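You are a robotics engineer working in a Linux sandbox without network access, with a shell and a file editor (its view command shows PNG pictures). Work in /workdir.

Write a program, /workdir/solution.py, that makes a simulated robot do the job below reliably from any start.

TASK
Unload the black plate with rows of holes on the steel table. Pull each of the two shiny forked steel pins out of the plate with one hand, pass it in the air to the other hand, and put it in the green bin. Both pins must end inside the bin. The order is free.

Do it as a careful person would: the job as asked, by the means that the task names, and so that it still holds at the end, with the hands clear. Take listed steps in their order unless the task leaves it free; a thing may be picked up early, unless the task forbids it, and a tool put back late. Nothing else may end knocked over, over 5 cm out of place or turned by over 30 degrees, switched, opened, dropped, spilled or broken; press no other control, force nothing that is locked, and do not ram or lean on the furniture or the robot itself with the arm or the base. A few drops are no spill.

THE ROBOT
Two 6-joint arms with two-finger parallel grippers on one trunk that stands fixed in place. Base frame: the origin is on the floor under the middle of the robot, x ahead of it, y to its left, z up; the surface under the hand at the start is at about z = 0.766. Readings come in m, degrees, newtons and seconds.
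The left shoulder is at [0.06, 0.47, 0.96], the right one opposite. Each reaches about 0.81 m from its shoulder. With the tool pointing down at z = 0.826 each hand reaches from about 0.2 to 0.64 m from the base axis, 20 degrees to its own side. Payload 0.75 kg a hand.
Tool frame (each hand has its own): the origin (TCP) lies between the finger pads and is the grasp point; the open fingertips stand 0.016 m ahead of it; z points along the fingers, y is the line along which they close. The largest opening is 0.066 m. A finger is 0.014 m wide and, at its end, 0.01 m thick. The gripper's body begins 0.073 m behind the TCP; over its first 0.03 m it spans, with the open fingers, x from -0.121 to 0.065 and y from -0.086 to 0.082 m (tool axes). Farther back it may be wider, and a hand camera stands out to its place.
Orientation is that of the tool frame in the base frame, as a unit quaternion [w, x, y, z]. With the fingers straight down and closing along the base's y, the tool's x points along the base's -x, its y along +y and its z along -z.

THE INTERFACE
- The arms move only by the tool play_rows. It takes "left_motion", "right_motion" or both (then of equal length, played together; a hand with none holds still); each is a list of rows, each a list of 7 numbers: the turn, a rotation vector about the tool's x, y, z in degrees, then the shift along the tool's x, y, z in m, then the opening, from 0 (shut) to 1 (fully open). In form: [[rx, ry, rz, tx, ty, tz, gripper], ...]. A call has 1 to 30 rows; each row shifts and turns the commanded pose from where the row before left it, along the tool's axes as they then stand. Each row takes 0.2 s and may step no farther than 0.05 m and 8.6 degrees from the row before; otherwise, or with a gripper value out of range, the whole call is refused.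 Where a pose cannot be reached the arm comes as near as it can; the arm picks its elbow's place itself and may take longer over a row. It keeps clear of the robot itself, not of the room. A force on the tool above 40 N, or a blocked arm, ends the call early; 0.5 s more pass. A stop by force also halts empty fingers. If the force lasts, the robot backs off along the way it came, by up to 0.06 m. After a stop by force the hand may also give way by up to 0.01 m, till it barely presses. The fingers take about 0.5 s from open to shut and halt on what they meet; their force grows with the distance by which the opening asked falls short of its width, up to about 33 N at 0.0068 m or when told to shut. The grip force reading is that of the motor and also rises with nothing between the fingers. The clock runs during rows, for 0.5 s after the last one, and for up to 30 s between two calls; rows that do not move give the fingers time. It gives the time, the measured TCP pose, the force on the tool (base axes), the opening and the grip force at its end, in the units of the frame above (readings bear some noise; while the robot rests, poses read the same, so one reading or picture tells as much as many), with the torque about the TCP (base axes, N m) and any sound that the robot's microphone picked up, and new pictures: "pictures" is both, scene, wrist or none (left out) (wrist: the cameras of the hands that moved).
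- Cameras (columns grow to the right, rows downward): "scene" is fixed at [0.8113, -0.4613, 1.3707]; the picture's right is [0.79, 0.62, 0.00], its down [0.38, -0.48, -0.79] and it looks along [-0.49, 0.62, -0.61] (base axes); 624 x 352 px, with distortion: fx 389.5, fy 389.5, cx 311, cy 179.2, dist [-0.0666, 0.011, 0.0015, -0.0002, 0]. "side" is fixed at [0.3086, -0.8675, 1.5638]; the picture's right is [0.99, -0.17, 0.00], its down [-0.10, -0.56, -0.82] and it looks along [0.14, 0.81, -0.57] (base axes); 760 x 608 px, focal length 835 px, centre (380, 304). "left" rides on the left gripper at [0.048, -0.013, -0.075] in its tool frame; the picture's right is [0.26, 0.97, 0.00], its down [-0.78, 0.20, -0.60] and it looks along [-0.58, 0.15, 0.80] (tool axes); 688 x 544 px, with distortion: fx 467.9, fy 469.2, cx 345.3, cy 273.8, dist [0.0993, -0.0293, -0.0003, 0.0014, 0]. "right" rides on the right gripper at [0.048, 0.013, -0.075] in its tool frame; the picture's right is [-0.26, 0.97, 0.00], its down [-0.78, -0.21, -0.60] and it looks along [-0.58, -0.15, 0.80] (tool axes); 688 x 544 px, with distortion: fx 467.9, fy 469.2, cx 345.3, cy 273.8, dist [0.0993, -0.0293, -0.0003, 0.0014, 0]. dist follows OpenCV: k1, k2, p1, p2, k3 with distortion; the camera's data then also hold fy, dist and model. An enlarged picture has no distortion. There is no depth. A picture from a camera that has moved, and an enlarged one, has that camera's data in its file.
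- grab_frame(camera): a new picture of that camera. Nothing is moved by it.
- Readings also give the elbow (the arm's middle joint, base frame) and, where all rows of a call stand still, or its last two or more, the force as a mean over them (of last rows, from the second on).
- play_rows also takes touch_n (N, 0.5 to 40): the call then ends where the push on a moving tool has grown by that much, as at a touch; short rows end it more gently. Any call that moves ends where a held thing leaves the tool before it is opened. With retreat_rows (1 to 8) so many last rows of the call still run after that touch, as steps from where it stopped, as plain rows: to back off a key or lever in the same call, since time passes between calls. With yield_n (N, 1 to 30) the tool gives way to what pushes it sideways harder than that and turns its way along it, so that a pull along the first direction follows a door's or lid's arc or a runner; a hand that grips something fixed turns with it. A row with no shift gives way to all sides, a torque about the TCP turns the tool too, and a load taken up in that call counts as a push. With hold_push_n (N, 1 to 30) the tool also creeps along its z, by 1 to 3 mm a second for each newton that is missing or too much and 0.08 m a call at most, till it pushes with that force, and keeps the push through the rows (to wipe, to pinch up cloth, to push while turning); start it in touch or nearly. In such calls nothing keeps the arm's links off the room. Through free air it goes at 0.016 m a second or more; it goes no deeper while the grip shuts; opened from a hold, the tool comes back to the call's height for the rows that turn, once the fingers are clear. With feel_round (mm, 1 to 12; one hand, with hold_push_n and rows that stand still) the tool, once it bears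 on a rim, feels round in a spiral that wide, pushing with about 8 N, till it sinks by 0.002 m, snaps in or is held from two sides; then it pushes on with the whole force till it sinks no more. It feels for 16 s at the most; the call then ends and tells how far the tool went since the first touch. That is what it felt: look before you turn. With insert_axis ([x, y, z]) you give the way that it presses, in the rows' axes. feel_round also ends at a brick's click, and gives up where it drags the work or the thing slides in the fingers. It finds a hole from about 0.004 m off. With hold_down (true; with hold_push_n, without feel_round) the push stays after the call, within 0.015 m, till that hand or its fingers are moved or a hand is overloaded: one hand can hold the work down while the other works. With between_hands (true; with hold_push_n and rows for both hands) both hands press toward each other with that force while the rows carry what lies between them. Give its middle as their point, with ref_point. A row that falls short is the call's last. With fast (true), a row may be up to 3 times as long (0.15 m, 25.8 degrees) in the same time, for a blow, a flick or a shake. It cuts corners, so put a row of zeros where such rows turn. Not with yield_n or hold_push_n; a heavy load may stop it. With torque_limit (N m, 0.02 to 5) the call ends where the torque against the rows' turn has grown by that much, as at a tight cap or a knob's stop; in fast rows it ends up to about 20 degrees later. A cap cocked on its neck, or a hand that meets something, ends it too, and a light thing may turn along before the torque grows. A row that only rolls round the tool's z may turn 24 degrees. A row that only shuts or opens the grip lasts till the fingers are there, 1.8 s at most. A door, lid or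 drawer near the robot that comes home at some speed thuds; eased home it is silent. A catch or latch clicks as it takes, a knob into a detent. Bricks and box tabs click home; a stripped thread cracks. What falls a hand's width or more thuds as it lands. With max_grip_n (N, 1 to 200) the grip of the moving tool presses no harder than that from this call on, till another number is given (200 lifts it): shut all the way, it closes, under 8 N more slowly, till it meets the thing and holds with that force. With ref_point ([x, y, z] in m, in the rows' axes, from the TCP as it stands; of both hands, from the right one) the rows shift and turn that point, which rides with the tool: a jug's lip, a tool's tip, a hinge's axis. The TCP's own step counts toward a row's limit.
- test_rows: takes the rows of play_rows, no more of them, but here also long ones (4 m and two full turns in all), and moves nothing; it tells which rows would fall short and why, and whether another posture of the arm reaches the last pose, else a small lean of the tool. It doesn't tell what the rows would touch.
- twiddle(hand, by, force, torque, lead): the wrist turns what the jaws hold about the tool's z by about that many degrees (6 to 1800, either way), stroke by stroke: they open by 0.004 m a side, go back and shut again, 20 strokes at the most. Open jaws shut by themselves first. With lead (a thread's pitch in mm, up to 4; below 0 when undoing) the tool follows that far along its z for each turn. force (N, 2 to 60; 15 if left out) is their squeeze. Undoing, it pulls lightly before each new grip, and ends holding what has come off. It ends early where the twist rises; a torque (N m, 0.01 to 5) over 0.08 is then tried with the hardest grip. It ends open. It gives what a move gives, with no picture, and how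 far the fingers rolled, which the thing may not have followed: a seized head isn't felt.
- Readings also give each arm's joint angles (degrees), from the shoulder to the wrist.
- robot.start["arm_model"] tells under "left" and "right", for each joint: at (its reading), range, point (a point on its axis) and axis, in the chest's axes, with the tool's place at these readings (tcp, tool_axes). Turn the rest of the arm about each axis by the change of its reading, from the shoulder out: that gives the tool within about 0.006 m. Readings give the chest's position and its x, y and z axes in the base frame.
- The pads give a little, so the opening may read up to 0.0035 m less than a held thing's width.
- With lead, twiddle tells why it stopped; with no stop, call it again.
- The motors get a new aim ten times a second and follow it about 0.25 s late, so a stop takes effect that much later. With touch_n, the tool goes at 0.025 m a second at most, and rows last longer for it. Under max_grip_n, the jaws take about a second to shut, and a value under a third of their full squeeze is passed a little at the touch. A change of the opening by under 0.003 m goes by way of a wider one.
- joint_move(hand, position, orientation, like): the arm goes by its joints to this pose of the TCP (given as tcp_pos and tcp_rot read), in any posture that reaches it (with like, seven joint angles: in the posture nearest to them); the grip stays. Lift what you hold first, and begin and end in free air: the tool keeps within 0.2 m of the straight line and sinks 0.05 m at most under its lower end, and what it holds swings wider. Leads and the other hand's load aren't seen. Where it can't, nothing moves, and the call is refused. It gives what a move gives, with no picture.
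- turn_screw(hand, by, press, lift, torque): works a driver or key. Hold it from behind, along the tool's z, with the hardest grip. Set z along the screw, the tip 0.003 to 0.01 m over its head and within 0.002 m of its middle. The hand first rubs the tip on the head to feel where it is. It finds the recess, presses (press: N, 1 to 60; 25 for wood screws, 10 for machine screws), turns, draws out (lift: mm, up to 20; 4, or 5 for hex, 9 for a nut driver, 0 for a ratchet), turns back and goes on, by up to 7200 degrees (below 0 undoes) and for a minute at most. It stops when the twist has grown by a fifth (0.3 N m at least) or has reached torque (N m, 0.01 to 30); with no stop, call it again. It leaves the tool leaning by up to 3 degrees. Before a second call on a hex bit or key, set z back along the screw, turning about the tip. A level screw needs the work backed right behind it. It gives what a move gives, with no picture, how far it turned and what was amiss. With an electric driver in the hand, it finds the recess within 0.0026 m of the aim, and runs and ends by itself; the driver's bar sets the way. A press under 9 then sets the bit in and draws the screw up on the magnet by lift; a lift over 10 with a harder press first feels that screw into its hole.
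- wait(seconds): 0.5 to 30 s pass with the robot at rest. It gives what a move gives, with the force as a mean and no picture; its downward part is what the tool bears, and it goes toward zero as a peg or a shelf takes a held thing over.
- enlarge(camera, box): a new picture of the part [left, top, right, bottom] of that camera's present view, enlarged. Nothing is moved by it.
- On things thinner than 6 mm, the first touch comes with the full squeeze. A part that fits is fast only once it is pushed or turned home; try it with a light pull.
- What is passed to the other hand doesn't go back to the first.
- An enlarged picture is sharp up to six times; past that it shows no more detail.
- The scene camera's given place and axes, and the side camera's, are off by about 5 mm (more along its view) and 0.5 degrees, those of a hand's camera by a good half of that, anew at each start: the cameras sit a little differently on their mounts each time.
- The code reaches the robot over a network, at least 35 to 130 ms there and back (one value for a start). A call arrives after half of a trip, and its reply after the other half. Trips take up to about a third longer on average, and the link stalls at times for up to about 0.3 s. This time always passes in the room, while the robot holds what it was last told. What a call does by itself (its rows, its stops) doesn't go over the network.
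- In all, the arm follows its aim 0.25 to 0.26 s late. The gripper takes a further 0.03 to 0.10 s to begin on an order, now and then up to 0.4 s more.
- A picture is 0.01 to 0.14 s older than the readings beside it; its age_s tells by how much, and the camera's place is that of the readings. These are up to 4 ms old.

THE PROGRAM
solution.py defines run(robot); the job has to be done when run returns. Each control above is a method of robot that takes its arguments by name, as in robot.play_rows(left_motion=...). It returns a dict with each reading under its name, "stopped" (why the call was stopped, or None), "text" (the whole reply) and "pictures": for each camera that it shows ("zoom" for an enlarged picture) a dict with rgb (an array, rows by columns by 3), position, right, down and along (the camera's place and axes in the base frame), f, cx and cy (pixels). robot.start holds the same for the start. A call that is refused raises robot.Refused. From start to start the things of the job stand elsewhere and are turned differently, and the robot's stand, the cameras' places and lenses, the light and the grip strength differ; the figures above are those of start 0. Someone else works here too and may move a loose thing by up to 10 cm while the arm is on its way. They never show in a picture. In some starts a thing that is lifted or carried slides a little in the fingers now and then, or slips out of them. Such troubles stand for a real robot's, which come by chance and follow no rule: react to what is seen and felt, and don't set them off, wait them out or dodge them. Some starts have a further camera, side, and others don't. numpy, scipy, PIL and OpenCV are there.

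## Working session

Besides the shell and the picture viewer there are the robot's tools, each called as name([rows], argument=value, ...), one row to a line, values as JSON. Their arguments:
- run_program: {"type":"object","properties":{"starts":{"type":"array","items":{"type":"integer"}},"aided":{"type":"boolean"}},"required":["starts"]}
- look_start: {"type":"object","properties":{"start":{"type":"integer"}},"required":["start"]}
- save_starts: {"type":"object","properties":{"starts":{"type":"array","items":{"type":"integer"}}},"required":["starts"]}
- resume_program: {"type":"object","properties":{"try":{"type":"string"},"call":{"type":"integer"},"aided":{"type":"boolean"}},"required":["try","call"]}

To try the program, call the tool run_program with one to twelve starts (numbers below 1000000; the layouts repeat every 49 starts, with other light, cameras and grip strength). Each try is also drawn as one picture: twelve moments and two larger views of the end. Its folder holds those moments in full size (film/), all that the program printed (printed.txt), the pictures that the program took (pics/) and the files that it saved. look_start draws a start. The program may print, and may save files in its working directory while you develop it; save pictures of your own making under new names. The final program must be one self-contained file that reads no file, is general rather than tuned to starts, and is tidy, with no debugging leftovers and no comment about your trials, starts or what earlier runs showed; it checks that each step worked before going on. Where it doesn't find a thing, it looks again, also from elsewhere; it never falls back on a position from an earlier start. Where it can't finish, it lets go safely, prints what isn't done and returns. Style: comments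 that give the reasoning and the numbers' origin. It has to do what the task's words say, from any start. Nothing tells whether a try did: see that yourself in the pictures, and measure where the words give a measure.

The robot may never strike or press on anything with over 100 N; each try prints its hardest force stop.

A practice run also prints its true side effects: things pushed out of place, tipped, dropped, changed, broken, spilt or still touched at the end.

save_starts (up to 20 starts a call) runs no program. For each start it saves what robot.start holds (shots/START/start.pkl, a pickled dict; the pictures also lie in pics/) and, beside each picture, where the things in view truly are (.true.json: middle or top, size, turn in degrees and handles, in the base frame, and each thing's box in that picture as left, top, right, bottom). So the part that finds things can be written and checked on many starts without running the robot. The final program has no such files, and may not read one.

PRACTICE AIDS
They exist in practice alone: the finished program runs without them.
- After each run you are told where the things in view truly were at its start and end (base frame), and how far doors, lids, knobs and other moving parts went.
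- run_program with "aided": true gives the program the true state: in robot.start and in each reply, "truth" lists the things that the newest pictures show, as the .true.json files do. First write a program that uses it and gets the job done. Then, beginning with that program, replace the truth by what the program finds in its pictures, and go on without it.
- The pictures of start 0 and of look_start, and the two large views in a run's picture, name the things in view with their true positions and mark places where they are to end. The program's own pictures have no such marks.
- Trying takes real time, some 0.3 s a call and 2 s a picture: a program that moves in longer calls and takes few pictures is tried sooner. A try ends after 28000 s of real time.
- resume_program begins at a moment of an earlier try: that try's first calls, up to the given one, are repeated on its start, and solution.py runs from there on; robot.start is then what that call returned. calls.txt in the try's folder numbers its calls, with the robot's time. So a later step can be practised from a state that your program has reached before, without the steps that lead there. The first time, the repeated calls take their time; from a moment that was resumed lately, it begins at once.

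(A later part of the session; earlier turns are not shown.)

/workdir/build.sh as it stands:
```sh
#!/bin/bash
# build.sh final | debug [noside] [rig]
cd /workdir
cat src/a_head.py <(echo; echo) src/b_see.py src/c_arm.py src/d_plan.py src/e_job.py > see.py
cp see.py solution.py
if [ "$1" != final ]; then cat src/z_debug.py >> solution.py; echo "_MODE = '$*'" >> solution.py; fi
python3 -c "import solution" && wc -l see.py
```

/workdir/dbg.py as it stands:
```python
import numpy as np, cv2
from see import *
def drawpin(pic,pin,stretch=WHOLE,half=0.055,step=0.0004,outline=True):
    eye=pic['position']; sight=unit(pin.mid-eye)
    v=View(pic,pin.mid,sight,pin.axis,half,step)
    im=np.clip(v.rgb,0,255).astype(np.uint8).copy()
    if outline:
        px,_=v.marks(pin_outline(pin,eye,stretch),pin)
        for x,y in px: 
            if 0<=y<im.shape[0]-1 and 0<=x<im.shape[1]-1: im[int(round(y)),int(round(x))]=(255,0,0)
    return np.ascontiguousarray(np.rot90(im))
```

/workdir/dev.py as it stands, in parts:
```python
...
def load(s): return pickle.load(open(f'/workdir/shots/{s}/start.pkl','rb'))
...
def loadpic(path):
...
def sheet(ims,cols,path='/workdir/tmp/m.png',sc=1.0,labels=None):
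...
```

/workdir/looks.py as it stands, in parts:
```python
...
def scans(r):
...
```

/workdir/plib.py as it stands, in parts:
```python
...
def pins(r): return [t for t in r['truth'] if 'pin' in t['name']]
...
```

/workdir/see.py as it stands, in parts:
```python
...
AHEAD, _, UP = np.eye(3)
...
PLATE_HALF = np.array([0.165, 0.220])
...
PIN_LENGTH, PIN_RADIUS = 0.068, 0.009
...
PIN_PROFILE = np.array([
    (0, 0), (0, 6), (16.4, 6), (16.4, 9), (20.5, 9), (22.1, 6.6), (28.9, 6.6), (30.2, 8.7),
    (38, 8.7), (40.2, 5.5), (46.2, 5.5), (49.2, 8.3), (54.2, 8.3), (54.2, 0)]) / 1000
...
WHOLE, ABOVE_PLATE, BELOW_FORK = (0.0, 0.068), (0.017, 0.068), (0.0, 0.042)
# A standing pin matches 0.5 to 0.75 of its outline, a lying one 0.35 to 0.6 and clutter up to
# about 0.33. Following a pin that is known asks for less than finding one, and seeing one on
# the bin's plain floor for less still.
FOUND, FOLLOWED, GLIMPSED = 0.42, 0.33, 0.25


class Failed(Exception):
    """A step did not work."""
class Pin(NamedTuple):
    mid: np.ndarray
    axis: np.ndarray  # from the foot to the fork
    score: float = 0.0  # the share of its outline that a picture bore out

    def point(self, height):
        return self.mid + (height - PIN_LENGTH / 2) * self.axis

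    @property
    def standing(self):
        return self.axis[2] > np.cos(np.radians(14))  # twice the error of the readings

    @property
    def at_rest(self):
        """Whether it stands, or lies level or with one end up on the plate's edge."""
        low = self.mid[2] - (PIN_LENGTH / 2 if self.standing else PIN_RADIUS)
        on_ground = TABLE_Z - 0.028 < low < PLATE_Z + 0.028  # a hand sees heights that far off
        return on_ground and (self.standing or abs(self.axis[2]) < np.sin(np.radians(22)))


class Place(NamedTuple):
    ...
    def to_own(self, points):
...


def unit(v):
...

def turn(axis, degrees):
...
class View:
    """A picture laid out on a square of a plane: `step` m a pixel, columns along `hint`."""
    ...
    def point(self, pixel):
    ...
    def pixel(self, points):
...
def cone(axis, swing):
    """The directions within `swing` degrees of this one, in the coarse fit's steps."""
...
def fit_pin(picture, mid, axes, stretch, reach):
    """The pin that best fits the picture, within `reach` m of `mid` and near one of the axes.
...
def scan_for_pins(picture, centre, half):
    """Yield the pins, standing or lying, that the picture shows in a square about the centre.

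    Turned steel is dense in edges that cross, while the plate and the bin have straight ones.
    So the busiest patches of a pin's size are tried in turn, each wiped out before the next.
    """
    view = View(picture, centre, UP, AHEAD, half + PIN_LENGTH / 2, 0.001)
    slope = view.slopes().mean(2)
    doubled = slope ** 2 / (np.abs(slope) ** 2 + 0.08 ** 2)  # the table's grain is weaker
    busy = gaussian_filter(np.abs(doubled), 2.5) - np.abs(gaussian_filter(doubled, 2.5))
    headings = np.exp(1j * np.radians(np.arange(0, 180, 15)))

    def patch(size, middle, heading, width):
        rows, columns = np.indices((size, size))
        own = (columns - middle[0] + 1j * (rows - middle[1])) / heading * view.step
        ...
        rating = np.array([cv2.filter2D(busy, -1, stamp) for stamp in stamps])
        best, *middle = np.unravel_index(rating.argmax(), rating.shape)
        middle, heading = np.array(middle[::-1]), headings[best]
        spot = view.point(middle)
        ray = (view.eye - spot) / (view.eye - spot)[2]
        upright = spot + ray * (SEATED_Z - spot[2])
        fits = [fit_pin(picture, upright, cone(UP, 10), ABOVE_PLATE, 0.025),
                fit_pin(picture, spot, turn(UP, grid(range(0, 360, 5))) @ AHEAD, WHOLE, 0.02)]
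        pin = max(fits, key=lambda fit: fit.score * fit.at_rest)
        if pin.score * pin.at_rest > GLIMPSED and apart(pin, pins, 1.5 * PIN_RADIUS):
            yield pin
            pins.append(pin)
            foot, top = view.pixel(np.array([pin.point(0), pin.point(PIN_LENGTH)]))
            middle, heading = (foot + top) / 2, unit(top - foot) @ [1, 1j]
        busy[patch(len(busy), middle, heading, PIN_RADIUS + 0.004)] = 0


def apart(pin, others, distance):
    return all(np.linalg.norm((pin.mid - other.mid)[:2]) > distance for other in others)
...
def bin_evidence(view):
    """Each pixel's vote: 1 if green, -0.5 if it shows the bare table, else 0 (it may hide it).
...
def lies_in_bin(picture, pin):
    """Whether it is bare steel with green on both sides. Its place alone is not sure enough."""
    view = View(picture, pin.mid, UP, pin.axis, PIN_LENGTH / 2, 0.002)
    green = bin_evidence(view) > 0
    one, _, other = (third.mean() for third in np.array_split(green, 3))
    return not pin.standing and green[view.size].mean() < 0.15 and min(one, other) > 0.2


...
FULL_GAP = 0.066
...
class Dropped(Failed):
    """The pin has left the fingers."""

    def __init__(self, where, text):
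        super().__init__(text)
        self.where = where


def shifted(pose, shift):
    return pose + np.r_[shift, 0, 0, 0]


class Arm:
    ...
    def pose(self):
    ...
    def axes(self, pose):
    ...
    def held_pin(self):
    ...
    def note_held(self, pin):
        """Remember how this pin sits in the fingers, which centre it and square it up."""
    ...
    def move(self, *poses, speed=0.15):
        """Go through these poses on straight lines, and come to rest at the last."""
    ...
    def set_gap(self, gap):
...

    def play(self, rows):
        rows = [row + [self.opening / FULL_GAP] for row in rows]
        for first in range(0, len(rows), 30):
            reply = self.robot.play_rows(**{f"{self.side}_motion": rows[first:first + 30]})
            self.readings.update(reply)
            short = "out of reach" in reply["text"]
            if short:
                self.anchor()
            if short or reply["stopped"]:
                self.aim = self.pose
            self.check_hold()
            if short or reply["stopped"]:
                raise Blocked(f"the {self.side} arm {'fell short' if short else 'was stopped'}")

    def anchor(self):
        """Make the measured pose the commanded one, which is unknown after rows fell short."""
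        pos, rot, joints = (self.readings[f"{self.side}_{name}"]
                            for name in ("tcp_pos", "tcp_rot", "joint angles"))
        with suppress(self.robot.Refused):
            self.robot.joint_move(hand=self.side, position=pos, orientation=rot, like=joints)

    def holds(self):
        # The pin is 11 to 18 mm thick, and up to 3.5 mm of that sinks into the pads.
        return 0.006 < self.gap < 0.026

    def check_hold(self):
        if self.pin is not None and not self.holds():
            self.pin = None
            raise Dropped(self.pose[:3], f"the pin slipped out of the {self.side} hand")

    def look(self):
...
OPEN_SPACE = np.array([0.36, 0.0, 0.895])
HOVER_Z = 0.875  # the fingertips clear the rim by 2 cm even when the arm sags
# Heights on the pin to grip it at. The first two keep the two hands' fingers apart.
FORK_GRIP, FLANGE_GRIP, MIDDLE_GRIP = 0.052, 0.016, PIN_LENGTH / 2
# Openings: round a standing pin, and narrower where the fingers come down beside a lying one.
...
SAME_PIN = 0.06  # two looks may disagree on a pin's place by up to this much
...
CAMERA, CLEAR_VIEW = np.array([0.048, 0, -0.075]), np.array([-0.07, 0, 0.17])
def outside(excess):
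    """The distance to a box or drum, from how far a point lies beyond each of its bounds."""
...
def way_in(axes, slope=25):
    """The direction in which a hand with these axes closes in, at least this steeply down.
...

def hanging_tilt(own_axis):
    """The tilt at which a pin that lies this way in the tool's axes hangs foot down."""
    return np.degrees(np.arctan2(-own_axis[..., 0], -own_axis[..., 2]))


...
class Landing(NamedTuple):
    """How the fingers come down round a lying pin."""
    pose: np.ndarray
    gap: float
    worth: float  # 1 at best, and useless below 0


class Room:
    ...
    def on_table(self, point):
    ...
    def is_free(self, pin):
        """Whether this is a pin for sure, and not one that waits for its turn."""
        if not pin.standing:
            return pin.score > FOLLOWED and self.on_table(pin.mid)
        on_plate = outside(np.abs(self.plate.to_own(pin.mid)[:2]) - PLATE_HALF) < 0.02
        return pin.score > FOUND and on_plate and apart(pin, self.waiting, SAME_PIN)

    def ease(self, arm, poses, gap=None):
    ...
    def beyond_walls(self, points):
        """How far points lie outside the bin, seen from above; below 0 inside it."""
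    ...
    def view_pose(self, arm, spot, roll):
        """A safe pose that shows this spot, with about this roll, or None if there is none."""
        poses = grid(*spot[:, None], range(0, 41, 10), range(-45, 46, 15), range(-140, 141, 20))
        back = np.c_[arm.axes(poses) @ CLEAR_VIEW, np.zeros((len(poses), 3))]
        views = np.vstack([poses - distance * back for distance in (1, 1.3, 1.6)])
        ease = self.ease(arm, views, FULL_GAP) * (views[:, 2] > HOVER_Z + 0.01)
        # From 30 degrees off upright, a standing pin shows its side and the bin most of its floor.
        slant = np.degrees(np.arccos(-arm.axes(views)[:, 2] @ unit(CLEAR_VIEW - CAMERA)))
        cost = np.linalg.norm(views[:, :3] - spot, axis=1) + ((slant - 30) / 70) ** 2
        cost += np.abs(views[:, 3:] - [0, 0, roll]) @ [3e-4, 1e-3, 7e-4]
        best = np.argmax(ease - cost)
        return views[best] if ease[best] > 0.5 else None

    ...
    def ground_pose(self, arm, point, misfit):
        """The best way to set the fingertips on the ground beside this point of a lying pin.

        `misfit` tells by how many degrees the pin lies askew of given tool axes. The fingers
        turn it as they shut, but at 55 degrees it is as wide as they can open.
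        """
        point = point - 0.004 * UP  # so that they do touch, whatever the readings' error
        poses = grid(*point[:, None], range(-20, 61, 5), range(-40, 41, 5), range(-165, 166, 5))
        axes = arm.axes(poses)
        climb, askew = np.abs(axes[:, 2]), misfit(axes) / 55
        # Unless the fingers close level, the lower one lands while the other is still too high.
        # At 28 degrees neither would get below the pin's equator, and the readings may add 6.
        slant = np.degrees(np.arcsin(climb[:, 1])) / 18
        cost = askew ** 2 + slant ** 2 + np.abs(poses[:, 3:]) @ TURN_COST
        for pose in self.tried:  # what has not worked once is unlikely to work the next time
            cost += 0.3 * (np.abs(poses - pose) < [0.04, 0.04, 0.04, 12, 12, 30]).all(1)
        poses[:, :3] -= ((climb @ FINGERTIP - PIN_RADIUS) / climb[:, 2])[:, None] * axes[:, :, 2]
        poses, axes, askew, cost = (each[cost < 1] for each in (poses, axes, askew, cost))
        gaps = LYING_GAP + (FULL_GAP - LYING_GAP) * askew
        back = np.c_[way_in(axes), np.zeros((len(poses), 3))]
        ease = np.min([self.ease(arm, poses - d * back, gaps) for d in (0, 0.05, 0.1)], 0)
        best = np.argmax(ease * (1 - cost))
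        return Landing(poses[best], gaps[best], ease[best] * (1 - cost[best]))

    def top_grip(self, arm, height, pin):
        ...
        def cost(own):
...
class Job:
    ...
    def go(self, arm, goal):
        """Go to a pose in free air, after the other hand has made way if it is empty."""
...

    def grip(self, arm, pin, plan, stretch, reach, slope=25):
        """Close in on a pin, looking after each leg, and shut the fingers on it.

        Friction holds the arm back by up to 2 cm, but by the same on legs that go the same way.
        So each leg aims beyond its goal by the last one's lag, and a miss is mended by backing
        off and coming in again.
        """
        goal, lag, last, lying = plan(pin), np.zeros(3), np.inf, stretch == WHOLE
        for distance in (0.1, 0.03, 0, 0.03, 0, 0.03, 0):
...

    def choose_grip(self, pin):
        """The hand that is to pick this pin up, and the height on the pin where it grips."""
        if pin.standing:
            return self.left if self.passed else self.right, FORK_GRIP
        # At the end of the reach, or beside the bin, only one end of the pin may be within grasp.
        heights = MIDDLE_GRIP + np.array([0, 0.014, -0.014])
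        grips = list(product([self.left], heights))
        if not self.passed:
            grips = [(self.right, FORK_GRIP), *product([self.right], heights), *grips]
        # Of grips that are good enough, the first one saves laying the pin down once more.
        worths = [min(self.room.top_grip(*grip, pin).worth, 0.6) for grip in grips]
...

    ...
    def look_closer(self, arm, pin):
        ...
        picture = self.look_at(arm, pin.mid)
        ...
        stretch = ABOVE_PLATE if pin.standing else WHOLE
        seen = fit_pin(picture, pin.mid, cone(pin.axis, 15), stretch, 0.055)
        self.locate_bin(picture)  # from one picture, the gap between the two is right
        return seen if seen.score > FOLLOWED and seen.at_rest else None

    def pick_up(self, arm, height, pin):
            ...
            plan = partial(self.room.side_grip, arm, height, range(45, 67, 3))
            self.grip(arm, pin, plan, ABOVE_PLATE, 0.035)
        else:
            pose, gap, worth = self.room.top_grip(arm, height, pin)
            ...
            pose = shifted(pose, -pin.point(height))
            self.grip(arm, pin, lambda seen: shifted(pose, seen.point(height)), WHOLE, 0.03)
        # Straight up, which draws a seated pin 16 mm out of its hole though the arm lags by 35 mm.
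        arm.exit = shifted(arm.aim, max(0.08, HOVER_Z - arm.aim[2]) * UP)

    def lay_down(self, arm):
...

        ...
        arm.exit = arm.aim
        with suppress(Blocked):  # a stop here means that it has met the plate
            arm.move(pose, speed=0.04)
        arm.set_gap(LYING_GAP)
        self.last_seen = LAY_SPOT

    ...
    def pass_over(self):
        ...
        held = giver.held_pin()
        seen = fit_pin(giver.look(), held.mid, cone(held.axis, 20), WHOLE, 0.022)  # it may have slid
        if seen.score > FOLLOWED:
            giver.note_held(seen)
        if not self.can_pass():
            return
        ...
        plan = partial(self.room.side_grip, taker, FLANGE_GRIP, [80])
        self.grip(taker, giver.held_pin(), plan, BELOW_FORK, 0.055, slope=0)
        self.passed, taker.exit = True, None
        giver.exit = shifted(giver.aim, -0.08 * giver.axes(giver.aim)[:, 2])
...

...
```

```bash
cd /workdir && cat dev.py | head -40; python3 - <<'E'
import numpy as np, cv2
from see import *; from looks import scans; from dev import loadpic, sheet
S={x[1]:x for x in scans('014_start4')}
p=loadpic(S[100][2]); print(S[100][2])
pin=Pin(np.array([.306,.198,.755]),unit(np.array([.7,-.7,-.06])))
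view = View(p, pin.mid, UP, pin.axis, PIN_LENGTH / 2, 0.002)
green = bin_evidence(view) > 0
print([t.mean() for t in np.array_split(green,3)], green[view.size].mean())
sheet([p['rgb'],cv2.resize(np.clip(view.rgb,0,255).astype(np.uint8),(544,544),interpolation=0),cv2.resize(np.dstack([green*255]*3).astype(np.uint8),(544,544),interpolation=0)],3,sc=0.6)
E
```

```text
import pickle, json, glob, numpy as np, cv2
def load(s): return pickle.load(open(f'/workdir/shots/{s}/start.pkl','rb'))
def truth(s):
    th={}
    for f in glob.glob(f'/workdir/shots/{s}/pics/*.true.json'):
        for t in json.load(open(f))['things']:
            th[(t['name'],tuple(t['centre']))]=t
    return [th[k] for k in sorted(th)]
def project(P,c):
    d=np.asarray(P,float)-c['position']
    x,y,z=d@c['right'],d@c['down'],d@c['along']
    x=x/z;y=y/z
    if 'dist' in c:
        k1,k2,p1,p2,k3=c['dist']; r2=x*x+y*y; g=1+k1*r2+k2*r2*r2+k3*r2**3
        x,y=x*g+2*p1*x*y+p2*(r2+2*x*x), y*g+p1*(r2+2*y*y)+2*p2*x*y
    return np.stack([c['cx']+c['f']*x,c['cy']+c.get('fy',c['f'])*y],-1)
def loadpic(path):
    c=json.load(open(path.replace('.png','.json')))
    c={k:(np.array(v,float) if isinstance(v,list) else v) for k,v in c.items()}
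    c['rgb']=cv2.imread(path)[:,:,::-1].copy()
    return c
def ortho(c,x0,x1,y0,y1,z,res=0.001):
    X,Y=np.meshgrid(np.arange(x1,x0,-res),np.arange(y1,y0,-res),indexing='ij')
    uv=project(np.stack([X,Y,np.full_like(X,z)],-1),c).astype(np.float32)
    return cv2.remap(c['rgb'],uv[...,0],uv[...,1],cv2.INTER_LINEAR)
def sheet(ims,cols,path='/workdir/tmp/m.png',sc=1.0,labels=None):
    ims=[cv2.resize(np.ascontiguousarray(i),None,fx=sc,fy=sc,interpolation=cv2.INTER_AREA) for i in ims]
    ims=[i if i.ndim==3 else np.dstack([i]*3) for i in ims]
    if labels:
        for i,l in zip(ims,labels): cv2.putText(i,str(l),(5,20),0,0.6,(255,0,0),2)
    H=max(i.shape[0] for i in ims);W=max(i.shape[1] for i in ims)
    ims=[cv2.copyMakeBorder(i,0,H-i.shape[0],0,W-i.shape[1],0) for i in ims]
    while len(ims)%cols: ims.append(np.zeros_like(ims[0]))
    cv2.imwrite(path,np.vstack([np.hstack(ims[i:i+cols]) for i in range(0,len(ims),cols)])[:,:,::-1])
def rays(uv,c):
    K=np.array([[c['f'],0,c['cx']],[0,c.get('fy',c['f']),c['cy']],[0,0,1]])
    n=cv2.undistortPoints(np.asarray(uv,float).reshape(-1,1,2),K,np.asarray(c.get('dist',np.zeros(5)))).reshape(-1,2)
    d=n[:,:1]*c['right']+n[:,1:]*c['down']+c['along']
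    return d/np.linalg.norm(d,axis=1,keepdims=True)
def logpics(run):
runs/014_start4/pics/124_left.png
[np.float64(0.9761904761904762), np.float64(0.5238095238095238), np.float64(1.0)] 0.14285714285714285
```

View /workdir/tmp/m.png

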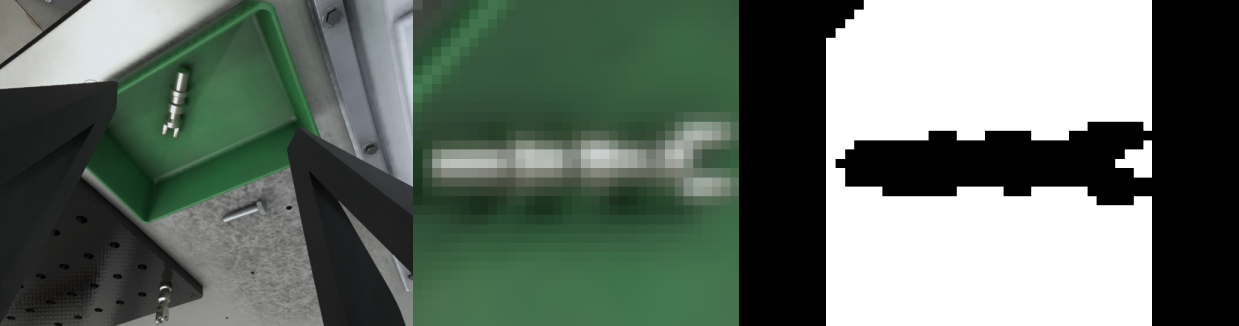

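```bash
cd /workdir && cat runs/015_start1/printed.txt | cut -c1-420 | head -30; tail -32 solution.py
```

```text
['stopped', 'text', 'clock', 'chest position', 'chest axes', 'stops so far', 'truth', 'pictures', 'arm_model']
start 754.0 [0.4132, -0.0234, 0.7974] 0.0512 [-11.2, -13.5, 2.5] None ['stops so far: 1, the hardest at 40 N']
fwd 755.5 [0.4189, -0.0188, 0.7943] 0.0512 [-12.5, -14.7, 3.5] None ['stops so far: 1, the hardest at 40 N']
push 758.1 [0.4207, -0.0171, 0.7849] 0.0514 [-11.3, -12.4, 8.4] None ['stops so far: 1, the hardest at 40 N']
push 760.7 [0.4208, -0.0171, 0.785] 0.0514 [-11.3, -12.2, 7.5] None ['stops so far: 1, the hardest at 40 N']
still 761.7 [0.4208, -0.0171, 0.785] 0.0514 [-10.6, -12.1, 8.4] None ['stops so far: 1, the hardest at 40 N']
narrow 764.5 [0.427, -0.0255, 0.7848] 0.0292 [-4.0, -7.8, 11.2] None ['stops so far: 1, the hardest at 40 N']
push 767.1 [0.4271, -0.0256, 0.7848] 0.0288 [-2.8, -8.6, 10.3] None ['stops so far: 1, the hardest at 40 N']
shut 768.1 [0.4247, -0.0183, 0.7869] 0.0 [0.8, -0.3, 3.8] None ['stops so far: 1, the hardest at 40 N']
back 770.3 [0.4121, -0.0301, 0.7934] 0.0 [7.5, 10.2, -8.5] None ['stops so far: 1, the hardest at 40 N']
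back 772.5 [0.4033, -0.0367, 0.8237] 0.0 [11.3, 13.5, -7.6] None ['stops so far: 1, the hardest at 40 N']
import numpy as np
def run(robot):
    h="right"
    def show(tag, r):
        print(tag, r["clock"], r[h+"_tcp_pos"], r[h+"_finger_gap"], r[h+"_wrist_force"], r["stopped"], [l for l in r["text"].split("\n") if not l.startswith(("left", "right_", "chest", "clock","right joints"))])
    def play(tag,rows,**k):
        r=robot.play_rows(right_motion=rows,**k); show(tag,r); return r
    print([k for k in robot.start if not k.startswith(("left","right"))]); show("start",robot.start)
    g=0.051/0.066
    play("fwd", [[0,0,0,-0.002,0,0.002,g]]*3+[[0,0,0,0,0,0,g]]*2)
    play("push", [[0,0,0,0,0,0,g]]*10, hold_push_n=3)
    play("push", [[0,0,0,0,0,0,g]]*10, hold_push_n=3)
    play("still", [[0,0,0,0,0,0,g]]*2)
    g=0.026/0.066
    play("narrow", [[0,0,0,0,0,0,g]]*10, hold_push_n=3)
    play("push", [[0,0,0,0,0,0,g]]*10, hold_push_n=3)
    play("shut", [[0,0,0,0,0,0,0]])
    play("back", [[0,0,0,0,0,-0.005,0]]*6+[[0,0,0,0,0,0,0]]*2)
    play("back", [[0,0,0,0,0,-0.005,0]]*6+[[0,0,0,0,0,0,0]]*2)
```

```bash
cd /workdir && cat t19.py; echo ------; cat t20.py; ls -la tmp/*.pkl | tail
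```

```text
import pickle,re,glob,numpy as np,see,cv2,sys
from see import *; from dev import loadpic; from looks import scans
from multiprocessing import Pool
cv2.setNumThreads(1)
kind=lambda t:'standing' if t[3]<20 else 'plate' if t[1][2]>0.77 else 'table' if t[1][2]<0.761 else 'bin'
def label(mid,st,truth):
    d=[np.linalg.norm(np.subtract(mid,t[1])[:2]) for t in truth]; t=truth[int(np.argmin(d))] if d else None
    return kind(t) if t and min(d)<0.025 and st==(t[3]<20) else None if d and min(d)<0.06 else 'xs' if st else 'xl'
D={}
for n in ('s1','s2'):
    for r in pickle.load(open(f'tmp/{n}.pkl','rb')):
        for s,m,a,st,i in r['pins']: D[r['f'],tuple(m.round(2))]=(r['f'],m,a,label(m,st,r['truth']))
for r in sorted(glob.glob('runs/014*')):
    S={x[1]:x for x in scans(r[5:])}
    for l in open(r+'/debug.txt'):
        if l[0]=='#': c=int(l.split()[0][1:])
        if l.strip().startswith('saw') and c in S:
            m,a=[np.array(x.split(),float) for x in re.findall(r'\[(.*?)\]',l)]; a=unit(a)
            D[S[c][2],tuple(m.round(2))]=(S[c][2],m,a,label(m,a[2]>0.95,[t for t in S[c][3] if t[0]=='bur']))
D=[d for d in D.values() if d[3]]; rng=np.random.default_rng(0); rng.shuffle(D)
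D=sum(([d for d in D if d[3]==k][:n] for k,n in (('standing',20),('plate',50),('table',25),('bin',25),('xs',20),('xl',60))),[])
src=open('see.py').read()
def variant(*subs):
    s=src
    for a,b in subs: assert a in s,a; s=s.replace(a,b)
    g={}; exec(s,g); return g
L="np.log(np.maximum(self.rgb, 0) + 20)"
V={'base':[], 'o80':[(L,L.replace('20','80')),('0.015 ** 2','0.010 ** 2')], 'o200':[(L,L.replace('20','200')),('0.015 ** 2','0.006 ** 2')],
   'o80b':[(L,L.replace('20','80')),('0.015 ** 2','0.005 ** 2')], 'o200b':[(L,L.replace('20','200')),('0.015 ** 2','0.003 ** 2')]}
if len(sys.argv)>1: V=eval(sys.argv[1])
G={k:variant(*v) for k,v in V.items()}
def one(d):
    p=loadpic(d[0]); st=d[2][2]>0.95
    return [g['polish'](p,g['Pin'](d[1],d[2]),ABOVE_PLATE if st else WHOLE).score for g in G.values()]
with Pool(2) as P: A=np.array(P.map(one,D))
K=np.array([d[3] for d in D])
for i,v in enumerate(V):
    print(f'{v:6}',' '.join(f"{k}{(K==k).sum()}:"+'/'.join(f'{x*100:.0f}' for x in np.percentile(A[K==k,i],(50,90,100) if k[0]=='x' else (5,20,50))) for k in ('standing','plate','table','bin','xs','xl')))
------
import pickle,re,glob,numpy as np,see,cv2,sys
from see import *; from dev import loadpic; from looks import scans
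from multiprocessing import Pool
cv2.setNumThreads(1)
kind=lambda t:'standing' if t[3]<20 else 'plate' if t[1][2]>0.77 else 'table' if t[1][2]<0.761 else 'bin'
def label(mid,st,truth):
    d=[np.linalg.norm(np.subtract(mid,t[1])[:2]) for t in truth]; t=truth[int(np.argmin(d))] if d else None
    return kind(t) if t and min(d)<0.025 and st==(t[3]<20) else None if d and min(d)<0.06 else 'xs' if st else 'xl'
D={}
for n in ('s1','s2'):
    for r in pickle.load(open(f'tmp/{n}.pkl','rb')):
        for s,m,a,st,i in r['pins']: D[r['f'],tuple(m.round(2))]=(r['f'],m,a,label(m,st,r['truth']))
for r in sorted(glob.glob('runs/014*')):
    S={x[1]:x for x in scans(r[5:])}
    for l in open(r+'/debug.txt'):
        if l[0]=='#': c=int(l.split()[0][1:])
        if l.strip().startswith('saw') and c in S:
            m,a=[np.array(x.split(),float) for x in re.findall(r'\[(.*?)\]',l)]; a=unit(a)
            D[S[c][2],tuple(m.round(2))]=(S[c][2],m,a,label(m,a[2]>0.95,[t for t in S[c][3] if t[0]=='bur']))
D=[d for d in D.values() if d[3]]; rng=np.random.default_rng(0); rng.shuffle(D)
D=sum(([d for d in D if d[3]==k][:n] for k,n in (('plate',90),('table',60),('bin',60),('xl',200))),[])

from dbg import drawpin; from dev import sheet
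def one(d):
    p=loadpic(d[0]); q=polish(p,Pin(d[1],d[2]),WHOLE); eye=p['position']
    v=View(p,q.mid,unit(q.mid-eye),q.axis,0.05,0.001)
    sl=v.slopes().mean(2); db=sl**2/(np.abs(sl)**2+0.08**2); busy=gaussian_filter(np.abs(db),2.5)-np.abs(gaussian_filter(db,2.5))
    a,b=np.round(v.pixel(np.array([q.point(0),q.point(PIN_LENGTH)]))[:,0]).astype(int); n=v.size
    B=busy[n-8:n+9,a:b]; ring=np.r_[busy[n-22:n-14,a:b].ravel(),busy[n+15:n+23,a:b].ravel()]
    L=np.log(np.maximum(v.rgb.mean(2),0)+20)[:,a:b]
    ridge=L[n-5:n+6].max(0)-np.maximum(L[n-12:n-4].min(0),L[n+5:n+13].min(0))
    w=View(p,q.mid,unit(q.mid-eye),q.axis,0.05,max(0.0004,0.8*np.linalg.norm(q.mid-eye)/p['f'])); o=pin_outline(q,eye,WHOLE); px,wn=w.marks(o,q)
    m=(cv2.remap(w.edges(1.2),px[None].astype(np.float32),None,cv2.INTER_LINEAR)[0]*wn).sum(1); ln=np.linalg.norm(wn,axis=1)
    quad=[m[k].sum()/max(ln[k].sum(),1e-6) for k in ((o[0][:,1]*s>0)&((o[0][:,2]-0.026)*t>0) for s in (1,-1) for t in (1,-1))]
    al=np.abs(o[1][:,2])>0.5
    return [q.score,B.mean(),min(x.mean() for x in np.array_split(B,3,1)),B.mean()-ring.mean(),np.percentile(ridge,25),min(quad),m[al].sum()/max(ln[al].sum(),1e-6),m[~al].sum()/ln[~al].sum()],cv2.resize(drawpin(p,q,half=0.048),(100,100))
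with Pool(2) as P: O=P.map(one,D)
A=np.array([o[0] for o in O]); K=np.array([d[3] for d in D]); pickle.dump((A,K,[o[1] for o in O]),open('tmp/feat.pkl','wb'))
for i,v in enumerate(('score','busy','busy3','busy-ring','ridge','quad','along','rims')):
    print(f'{v:9}',' '.join(f"{k}{(K==k).sum()}:"+'/'.join(f'{x*100:.0f}' for x in np.percentile(A[K==k,i],(50,90,98,100) if k[0]=='x' else (0,5,20,50))) for k in ('plate','table','bin','xl')))
-rw-r--r-- 1 agent agent  7170519 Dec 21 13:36 tmp/feat.pkl
-rw-r--r-- 1 agent agent 16851503 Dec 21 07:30 tmp/fits.pkl
-rw-r--r-- 1 agent agent    73220 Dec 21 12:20 tmp/s1.pkl
-rw-r--r-- 1 agent agent    84214 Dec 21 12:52 tmp/s2.pkl
```

```bash
cd /workdir && python3 - <<'E'
import pickle, numpy as np
A,K,_=pickle.load(open('tmp/feat.pkl','rb'))
for i,v in enumerate(('score','busy','busy3','busy-ring')):
    print(f'{v:9}',' '.join(f"{k}{(K==k).sum()}:"+'/'.join(f'{x*100:.0f}' for x in np.percentile(A[K==k,i],(50,90,98,100) if k[0]=='x' else (0,5,20,50))) for k in ('plate','table','bin','xl')))
for name,f in (('s>.33',A[:,0]>.33),('s>.25&b>.19',(A[:,0]>.25)&(A[:,1]>.19)),('s>.25&b>.17',(A[:,0]>.25)&(A[:,1]>.17)),('s+b>.5',A[:,0]+A[:,1]>.5),('s+b>.47',A[:,0]+A[:,1]>.47),('s+b>.52',A[:,0]+A[:,1]>.52)):
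    print(name,[f"{k} {f[K==k].mean():.2f}" for k in ('plate','table','bin','xl')])
E
```

```text
score     plate54:26/27/34/42 table35:25/26/32/47 bin60:25/26/32/37 xl89:28/34/39/40
busy      plate54:14/20/24/27 table35:8/10/24/24 bin60:9/20/24/28 xl89:10/18/28/32
busy3     plate54:0/4/17/21 table35:0/0/17/20 bin60:0/3/19/22 xl89:4/14/22/29
busy-ring plate54:10/16/20/23 table35:1/4/20/21 bin60:-2/16/21/26 xl89:3/14/23/29
s>.33 ['plate 0.83', 'table 0.74', 'bin 0.75', 'xl 0.16']
s>.25&b>.19 ['plate 0.94', 'table 0.91', 'bin 0.93', 'xl 0.07']
s>.25&b>.17 ['plate 0.96', 'table 0.91', 'bin 0.93', 'xl 0.10']
s+b>.5 ['plate 0.93', 'table 0.89', 'bin 0.95', 'xl 0.08']
s+b>.47 ['plate 0.94', 'table 0.89', 'bin 0.95', 'xl 0.16']
s+b>.52 ['plate 0.93', 'table 0.89', 'bin 0.95', 'xl 0.07']
```

```bash
cd /workdir && python3 - <<'E'
import pickle, numpy as np
from dev import sheet
A,K,I=pickle.load(open('tmp/feat.pkl','rb'))
k=[i for i in np.argsort(-A[:,1]) if K[i]=='xl'][:16]+[i for i in np.argsort(A[:,1]) if K[i]!='xl'][:16]
sheet([I[i] for i in k],8,sc=1.3,labels=[f'{A[i,0]*100:.0f} {A[i,1]*100:.0f}' for i in k])
E
```

```text
(no output)
```

View /workdir/tmp/m.png

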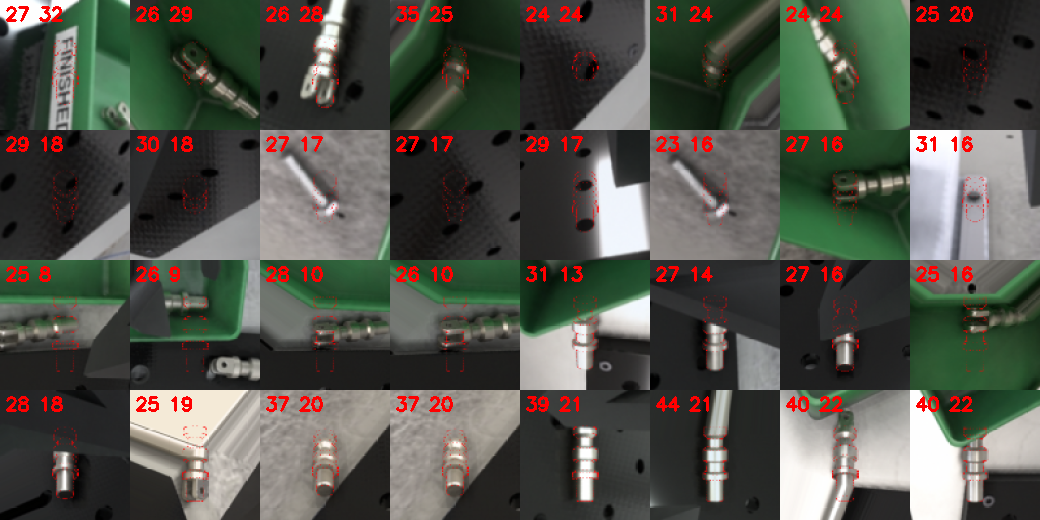

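```bash
cd /workdir && python3 - <<'E'
import glob,re,numpy as np
g=[];t=[];s=[];ly=[]
for r in sorted(glob.glob('runs/01[124]*')):
    step=None;n=0
    for l in open(r+'/debug.txt'):
        if l.startswith('STEP'): step=l.split()[1]; n=0
        m=re.match(r'\s+fit_pin (\S+) .* ax \[(.*?)\] moved \[(.*?)\]',l)
        if m:
            sc=float(m[1]); ax=np.array(m[2].split(),float); mv=np.array(m[3].split(),float)
            if step=='pass_over': (t if n else g).append((sc,int(np.linalg.norm(mv))))
            elif step=='pick_up': (s if ax[2]>.9 else ly).append((sc,int(np.linalg.norm(mv))))
            n+=1
for k,v in (('giver',g),('taker',t),('standing',s),('lying',ly)): print(k,len(v),sorted(v)[:12],np.median([x[0] for x in v]))
E
```

```text
giver 31 [(0.22, 31), (0.34, 16), (0.4, 3), (0.41, 3), (0.42, 4), (0.45, 20), (0.46, 4), (0.47, 2), (0.47, 3), (0.48, 1), (0.48, 2), (0.48, 3)] 0.49
taker 92 [(0.46, 21), (0.47, 2), (0.48, 13), (0.49, 1), (0.5, 2), (0.5, 10), (0.51, 2), (0.51, 3), (0.51, 8), (0.51, 22), (0.52, 1), (0.52, 1)] 0.58
standing 112 [(0.34, 27), (0.42, 22), (0.52, 3), (0.53, 2), (0.53, 6), (0.53, 18), (0.54, 12), (0.55, 1), (0.55, 4), (0.55, 15), (0.55, 18), (0.57, 1)] 0.62
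lying 84 [(0.0, 2), (0.0, 3), (0.0, 4), (0.0, 4), (0.0, 10), (0.0, 12), (0.0, 13), (0.0, 13), (0.16, 34), (0.2, 54), (0.23, 34), (0.28, 15)] 0.5
```

```bash
cd /workdir && python3 t18.py 014_start12:83,95
```

```text
(no output)
```

View /workdir/tmp/m.png

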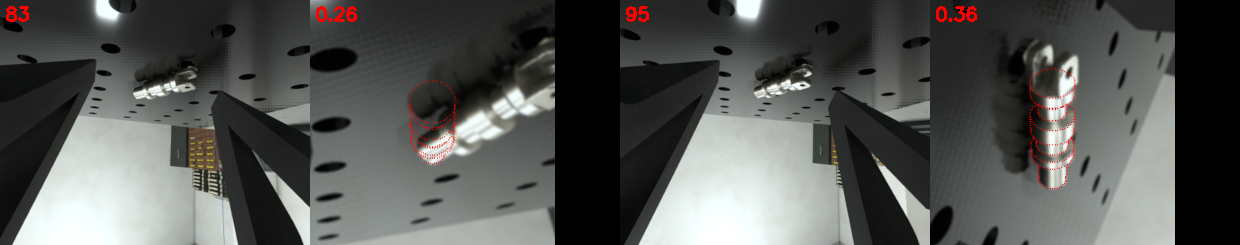

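```bash
cd /workdir && rm -rf src_v3 && cp -r src src_v3 && python3 - <<'E'
import re
def sub(f,a,b):
    s=open(f).read(); assert s.count(a)==1,(f,a,s.count(a)); open(f,'w').write(s.replace(a,b))
A,B,C,D,E=[f'src/{n}.py' for n in ('a_head','b_see','c_arm','d_plan','e_job')]
sub(A,'''# A standing pin matches 0.5 to 0.75 of its outline, a lying one 0.35 to 0.6 and clutter up to
# about 0.33. Following a pin that is known asks for less than finding one, and seeing one on
# the bin's plain floor for less still.
FOUND, FOLLOWED, GLIMPSED = 0.42, 0.33, 0.25
''','''# A standing pin matches 0.45 to 0.75 of its outline, and clutter up to about 0.35. A lying pin
# mirrors the ground, which blurs its outline: it may match as little as 0.25.
STANDING_MATCH, LYING_MATCH = 0.40, 0.25
''')
sub(A,'''    @property
    def at_rest(self):''','''    @property
    def seen(self):
        return self.score > (STANDING_MATCH if self.standing else LYING_MATCH)

    @property
    def at_rest(self):''')
sub(B,'''    Turned steel is dense in edges that cross, while the plate and the bin have straight ones.
    So the busiest patches of a pin's size are tried in turn, each wiped out before the next.
''','''    Turned steel is dense in edges that cross, while the plate and the bin have straight ones.
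    So the busiest patches of a pin's size are tried in turn, each wiped out before the next.
    That density also tells a lying pin (0.2 to 0.3) from clutter that matches as well (0.1).
''')
sub(B,'''        pin = max(fits, key=lambda fit: fit.score * fit.at_rest)
        if pin.score * pin.at_rest > GLIMPSED and apart(pin, pins, 1.5 * PIN_RADIUS):
            yield pin
            pins.append(pin)
            foot, top = view.pixel(np.array([pin.point(0), pin.point(PIN_LENGTH)]))
            middle, heading = (foot + top) / 2, unit(top - foot) @ [1, 1j]
        busy[patch(len(busy), middle, heading, PIN_RADIUS + 0.004)] = 0
''','''        pin = max(fits, key=lambda fit: fit.score * fit.at_rest)
        foot, top = view.pixel(np.array([pin.point(0), pin.point(PIN_LENGTH)]))
        fitted = (foot + top) / 2, unit(top - foot) @ [1, 1j]
        dense = (busy * patch(len(busy), *fitted, PIN_RADIUS)).sum() / stamps[0].sum() > DENSE
        if pin.seen and pin.at_rest and (dense or pin.standing) and apart(pin, pins, 0.013):
            yield pin
            pins.append(pin)
            middle, heading = fitted
        busy[patch(len(busy), middle, heading, PIN_RADIUS + 0.004)] = 0
'''.replace('DENSE','0.17'))
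sub(B,'''    view = View(picture, pin.mid, UP, pin.axis, PIN_LENGTH / 2, 0.002)
    green = bin_evidence(view) > 0
    one, _, other = (third.mean() for third in np.array_split(green, 3))
    return not pin.standing and green[view.size].mean() < 0.15 and min(one, other) > 0.2
''','''    half = PIN_PROFILE[-1, 0] / 2  # without the prongs, between which the floor shows
    view = View(picture, pin.point(half), UP, pin.axis, half, 0.002)
    green = bin_evidence(view) > 0
    one, _, other = (part.mean() for part in np.array_split(green, 3))
    return not pin.standing and green[view.size].mean() < 0.35 and min(one, other) > 0.2
''')

sub(C,'''def shifted(pose, shift):
    return pose + np.r_[shift, 0, 0, 0]
''','''def shifted(pose, shift):
    return pose + np.concatenate([shift, np.zeros_like(shift)], -1)
''')
sub(C,'''    def play(self, rows):
        rows = [row + [self.opening / FULL_GAP] for row in rows]
        for first in range(0, len(rows), 30):
            reply = self.robot.play_rows(**{f"{self.side}_motion": rows[first:first + 30]})
            self.readings.update(reply)
            short = "out of reach" in reply["text"]
            if short:
                self.anchor()
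            if short or reply["stopped"]:
''','''    def touch_down(self):
        """Creep along the fingers till they bear lightly on the ground: up to 5 cm in 3 s."""
        with suppress(Blocked):
            self.play([[0.0] * 6] * 15, hold_push_n=3)
        self.anchor()

    def play(self, rows, **options):
        rows = [row + [self.opening / FULL_GAP] for row in rows]
        for first in range(0, len(rows), 30):
            options[f"{self.side}_motion"] = rows[first:first + 30]
            reply = self.robot.play_rows(**options)
            self.readings.update(reply)
            short = "out of reach" in reply["text"]
            if short:
                self.anchor()
            elif reply["stopped"]:
''')
sub(C,'''        """Make the measured pose the commanded one, which is unknown after rows fell short."""
''','''        """Command the measured pose, when creeping or falling short has left the aim unknown."""
''')
sub(C,'''            self.robot.joint_move(hand=self.side, position=pos, orientation=rot, like=joints)

    def holds(self):
        # The pin is 11 to 18 mm thick, and up to 3.5 mm of that sinks into the pads.
        return 0.006 < self.gap < 0.026

    def check_hold(self):
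        if self.pin is not None and not self.holds():
            self.pin = None
            raise Dropped(self.pose[:3], f"the pin slipped out of the {self.side} hand")
''','''            self.robot.joint_move(hand=self.side, position=pos, orientation=rot, like=joints)
        self.aim = self.pose

    def check_hold(self):
        # The pin is 11 to 18 mm thick, and up to 3.5 mm of that sinks into the pads.
        if self.pin is not None and not 0.006 < self.gap < 0.026:
            self.pin = None
            raise Dropped(self.pose[:3], f"the {self.side} hand missed the pin or lost it")
''')
sub(C,'''    """The pin has left the fingers."""''','''    """The pin is not in the fingers that should hold it."""''')

sub(D,'''HOVER_Z = 0.875  # the fingertips clear the rim by 2 cm even when the arm sags
''','''HOVER_Z = 0.875  # the fingertips clear the rim by 2 cm even when the arm sags
BY_TOUCH = 0.02  # the last stretch to the ground, whose distance a hand sees up to 1 cm wrong
''')
sub(D,'''def hanging_tilt(own_axis):''','''def run_up(goal, way):
    """Where a hand sets out from, so that even its first leg goes forward and down."""
    return shifted(goal, 0.03 * UP - 0.13 * way)


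def hanging_tilt(own_axis):''')
sub(D,'''    """How the fingers come down round a lying pin."""
    pose: np.ndarray
''','''    """How the fingers come down round a lying pin."""
    pose: np.ndarray  # from which they go on by touch
''')
sub(D,'''        """Whether this is a pin for sure, and not one that waits for its turn."""
        if not pin.standing:
            return pin.score > FOLLOWED and self.on_table(pin.mid)
        on_plate = outside(np.abs(self.plate.to_own(pin.mid)[:2]) - PLATE_HALF) < 0.02
        return pin.score > FOUND and on_plate and apart(pin, self.waiting, SAME_PIN)
''','''        """Whether a pin is neither in the bin, nor off the table, nor waiting for its turn."""
        if not pin.standing:
            return self.on_table(pin.mid) and self.beyond_walls(pin.mid) > 0
        on_plate = outside(np.abs(self.plate.to_own(pin.mid)[:2]) - PLATE_HALF) < 0.02
        return on_plate and apart(pin, self.waiting, SAME_PIN)
''')
sub(D,'''        point = point - 0.004 * UP  # so that they do touch, whatever the readings' error
''','')
sub(D,'''        back = np.c_[way_in(axes), np.zeros((len(poses), 3))]
        ease = np.min([self.ease(arm, poses - d * back, gaps) for d in (0, 0.05, 0.1)], 0)
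        best = np.argmax(ease * (1 - cost))
        return Landing(poses[best], gaps[best], ease[best] * (1 - cost[best]))
''','''        above = shifted(poses, -BY_TOUCH * axes[:, :, 2])
        way = [poses, *np.linspace(above, run_up(above, way_in(axes)), 4)]
        worth = np.min([self.ease(arm, stop, gaps) for stop in way], 0) * (1 - cost)
        best = worth.argmax()
        return Landing(above[best], gaps[best], worth[best])
''')
sub(D,'''        back = np.c_[arm.axes(poses) @ CLEAR_VIEW, np.zeros((len(poses), 3))]
        views = np.vstack([poses - distance * back for distance in (1, 1.3, 1.6)])
''','''        back = -arm.axes(poses) @ CLEAR_VIEW
        views = np.vstack([shifted(poses, times * back) for times in (1, 1.3, 1.6)])
''')

s=open(E).read()
a=s.index('    def grip(self, arm'); b=s.index('    def choose_grip')
s=s[:a]+'''    def close_in(self, arm, pin, plan, stretch, reach, slope=25):
        """Bring a hand to the pose that `plan` gives for a pin; return the pin as last seen.

        It looks after each leg. Friction holds the arm back by up to 2 cm, but by the same on
        legs that go the same way. So each leg aims beyond its goal by the last one's lag, and a
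        miss is mended by backing off and coming in again.
        """
        goal, lag, last, swing = plan(pin), np.zeros(3), np.inf, 15
        for distance in (0.1, 0.03, 0, 0.03, 0, 0.03, 0):
            way = way_in(arm.axes(goal), slope)
            target = shifted(goal, lag - distance * way)
            if last == np.inf:
                self.go(arm, run_up(goal, way))
                arm.exit = target
            with suppress(Blocked):  # the picture tells whether it has come far enough
                arm.move(target, speed=0.07)
                if distance < last:
                    lag = (target - arm.pose)[:3]
            pin = fit_pin(arm.look(), pin.mid, cone(pin.axis, swing), stretch, reach)
            if not pin.seen:
                raise Failed(f"the {arm.side} hand lost sight of the pin")
            goal, last, swing, reach = plan(pin), distance, 10, 0.016
            miss = np.linalg.norm((goal - arm.pose)[:3])
            if miss < 0.006:
                break
        if miss > 0.01:
            raise Failed(f"the {arm.side} hand did not get round the pin")
        return pin

'''+s[b:]
open(E,'w').write(s)
sub(E,"return seen if seen.score > FOLLOWED and seen.at_rest else None","return pin if pin.seen and pin.at_rest else None")
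sub(E,"        seen = fit_pin(picture, pin.mid, cone(pin.axis, 15), stretch, 0.055)","        pin = fit_pin(picture, pin.mid, cone(pin.axis, 15), stretch, 0.055)")
sub(E,'''            self.grip(arm, pin, plan, ABOVE_PLATE, 0.035)
''','''            arm.grasp(self.close_in(arm, pin, plan, ABOVE_PLATE, 0.035))
            arm.check_hold()
''')
sub(E,'''            self.grip(arm, pin, lambda seen: shifted(pose, seen.point(height)), WHOLE, 0.03)
''','''            pin = self.close_in(arm, pin, lambda fit: shifted(pose, fit.point(height)), WHOLE, 0.03)
            arm.touch_down()
            arm.grasp(pin)
            # Slowly at first: a finger that has caught on the plate's edge needs time to shut.
            arm.move(shifted(arm.aim, 0.04 * UP), speed=0.02)
''')
sub(E,'''        with suppress(Blocked):  # a stop here means that it has met the plate
            arm.move(pose, speed=0.04)
''','''        arm.move(pose, speed=0.05)
        arm.touch_down()
''')
sub(E,'''        seen = fit_pin(giver.look(), held.mid, cone(held.axis, 20), WHOLE, 0.022)  # it may have slid
        if seen.score > FOLLOWED:
            giver.note_held(seen)
''','''        held = fit_pin(giver.look(), held.mid, cone(held.axis, 20), WHOLE, 0.022)
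        if held.score > STANDING_MATCH:  # it may have slid in the fingers
            giver.note_held(held)
''')
sub(E,'''        self.grip(taker, giver.held_pin(), plan, BELOW_FORK, 0.055, slope=0)
''','''        taker.grasp(self.close_in(taker, giver.held_pin(), plan, BELOW_FORK, 0.055, slope=0))
        taker.check_hold()
''')
sub(C,'''    def touch_down(self):''','''    def grasp(self, pin):
        self.set_gap(0)
        self.note_held(pin)

    def touch_down(self):''')
E
./build.sh debug rig; cat t13.py; cat t14.py
```

```text
1138 see.py
# rescan the logged scan pictures with the present code
import see, sys, glob, pickle, time, numpy as np, cv2
from see import *
from looks import scans
from dev import loadpic
from multiprocessing import Pool
cv2.setNumThreads(1)
def one(x):
    r,(k,c,f,tr,nxt)=x
    p=loadpic(f); spot=np.array(nxt[nxt.index('[')+1:nxt.index(']')].split(),float); t=time.time()
    pins=list(scan_for_pins(p,spot,0.16))
    vis=[t for t in tr if t[0]=='bur' and np.abs(np.subtract(t[1],spot))[:2].max()<0.16 and project(p,np.array(t[1]))[1]]
    return dict(r=r,c=c,f=f,spot=spot,pins=[(q.score,q.mid,q.axis,bool(q.standing),bool(lies_in_bin(p,q))) for q in pins],truth=[t for t in tr if t[0]=='bur'],vis=vis,t=time.time()-t)
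if __name__=='__main__':
    X=[(r[5:],x) for pat in sys.argv[2:] for r in sorted(glob.glob('runs/'+pat)) for x in scans(r[5:]) if x[4].startswith('scan')]
    with Pool(2) as P: R=P.map(one,X,chunksize=2)
    pickle.dump(R,open(sys.argv[1],'wb')); print(len(R),np.mean([r['t'] for r in R]))
import sys,pickle,numpy as np
R=pickle.load(open(sys.argv[1],'rb')); T=[];F=[];M=[]
kind=lambda t:'standing' if t[3]<20 else 'plate' if t[1][2]>0.77 else 'table' if t[1][2]<0.761 else 'bin'
for r in R:
    hit=[]
    for s,mid,ax,st,inb in r['pins']:
        d=[np.linalg.norm(np.subtract(mid,t[1])[:2]) for t in r['truth']]; t=r['truth'][int(np.argmin(d))] if d else None
        if t and min(d)<0.045 and st==(t[3]<20) and t not in hit: T.append((kind(t),s,mid[2]-t[1][2])); hit.append(t)
        else: F.append((round(float(s),2),np.round(mid,3).tolist(),st,inb,r['r'][2:],r['c'],round(float(min(d)),3) if d else None))
    M+=[(kind(t),r['r'][2:],r['c']) for t in r['vis'] if t not in hit]
for k in ('standing','plate','table','bin'):
    X=[t for t in T if t[0]==k]
    if X: print(k,len(X),'missed',sum(m[0]==k for m in M),'score',np.percentile([t[1] for t in X],[0,10,25,50,75,100]).round(2),'dz',np.percentile([t[2] for t in X],[0,2,50,98,100]).round(3))
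F.sort(reverse=True); print(len(F))
for f in F[:int(sys.argv[2])]: print(f)
print([m for m in M if m[0] in('plate','table')])
```

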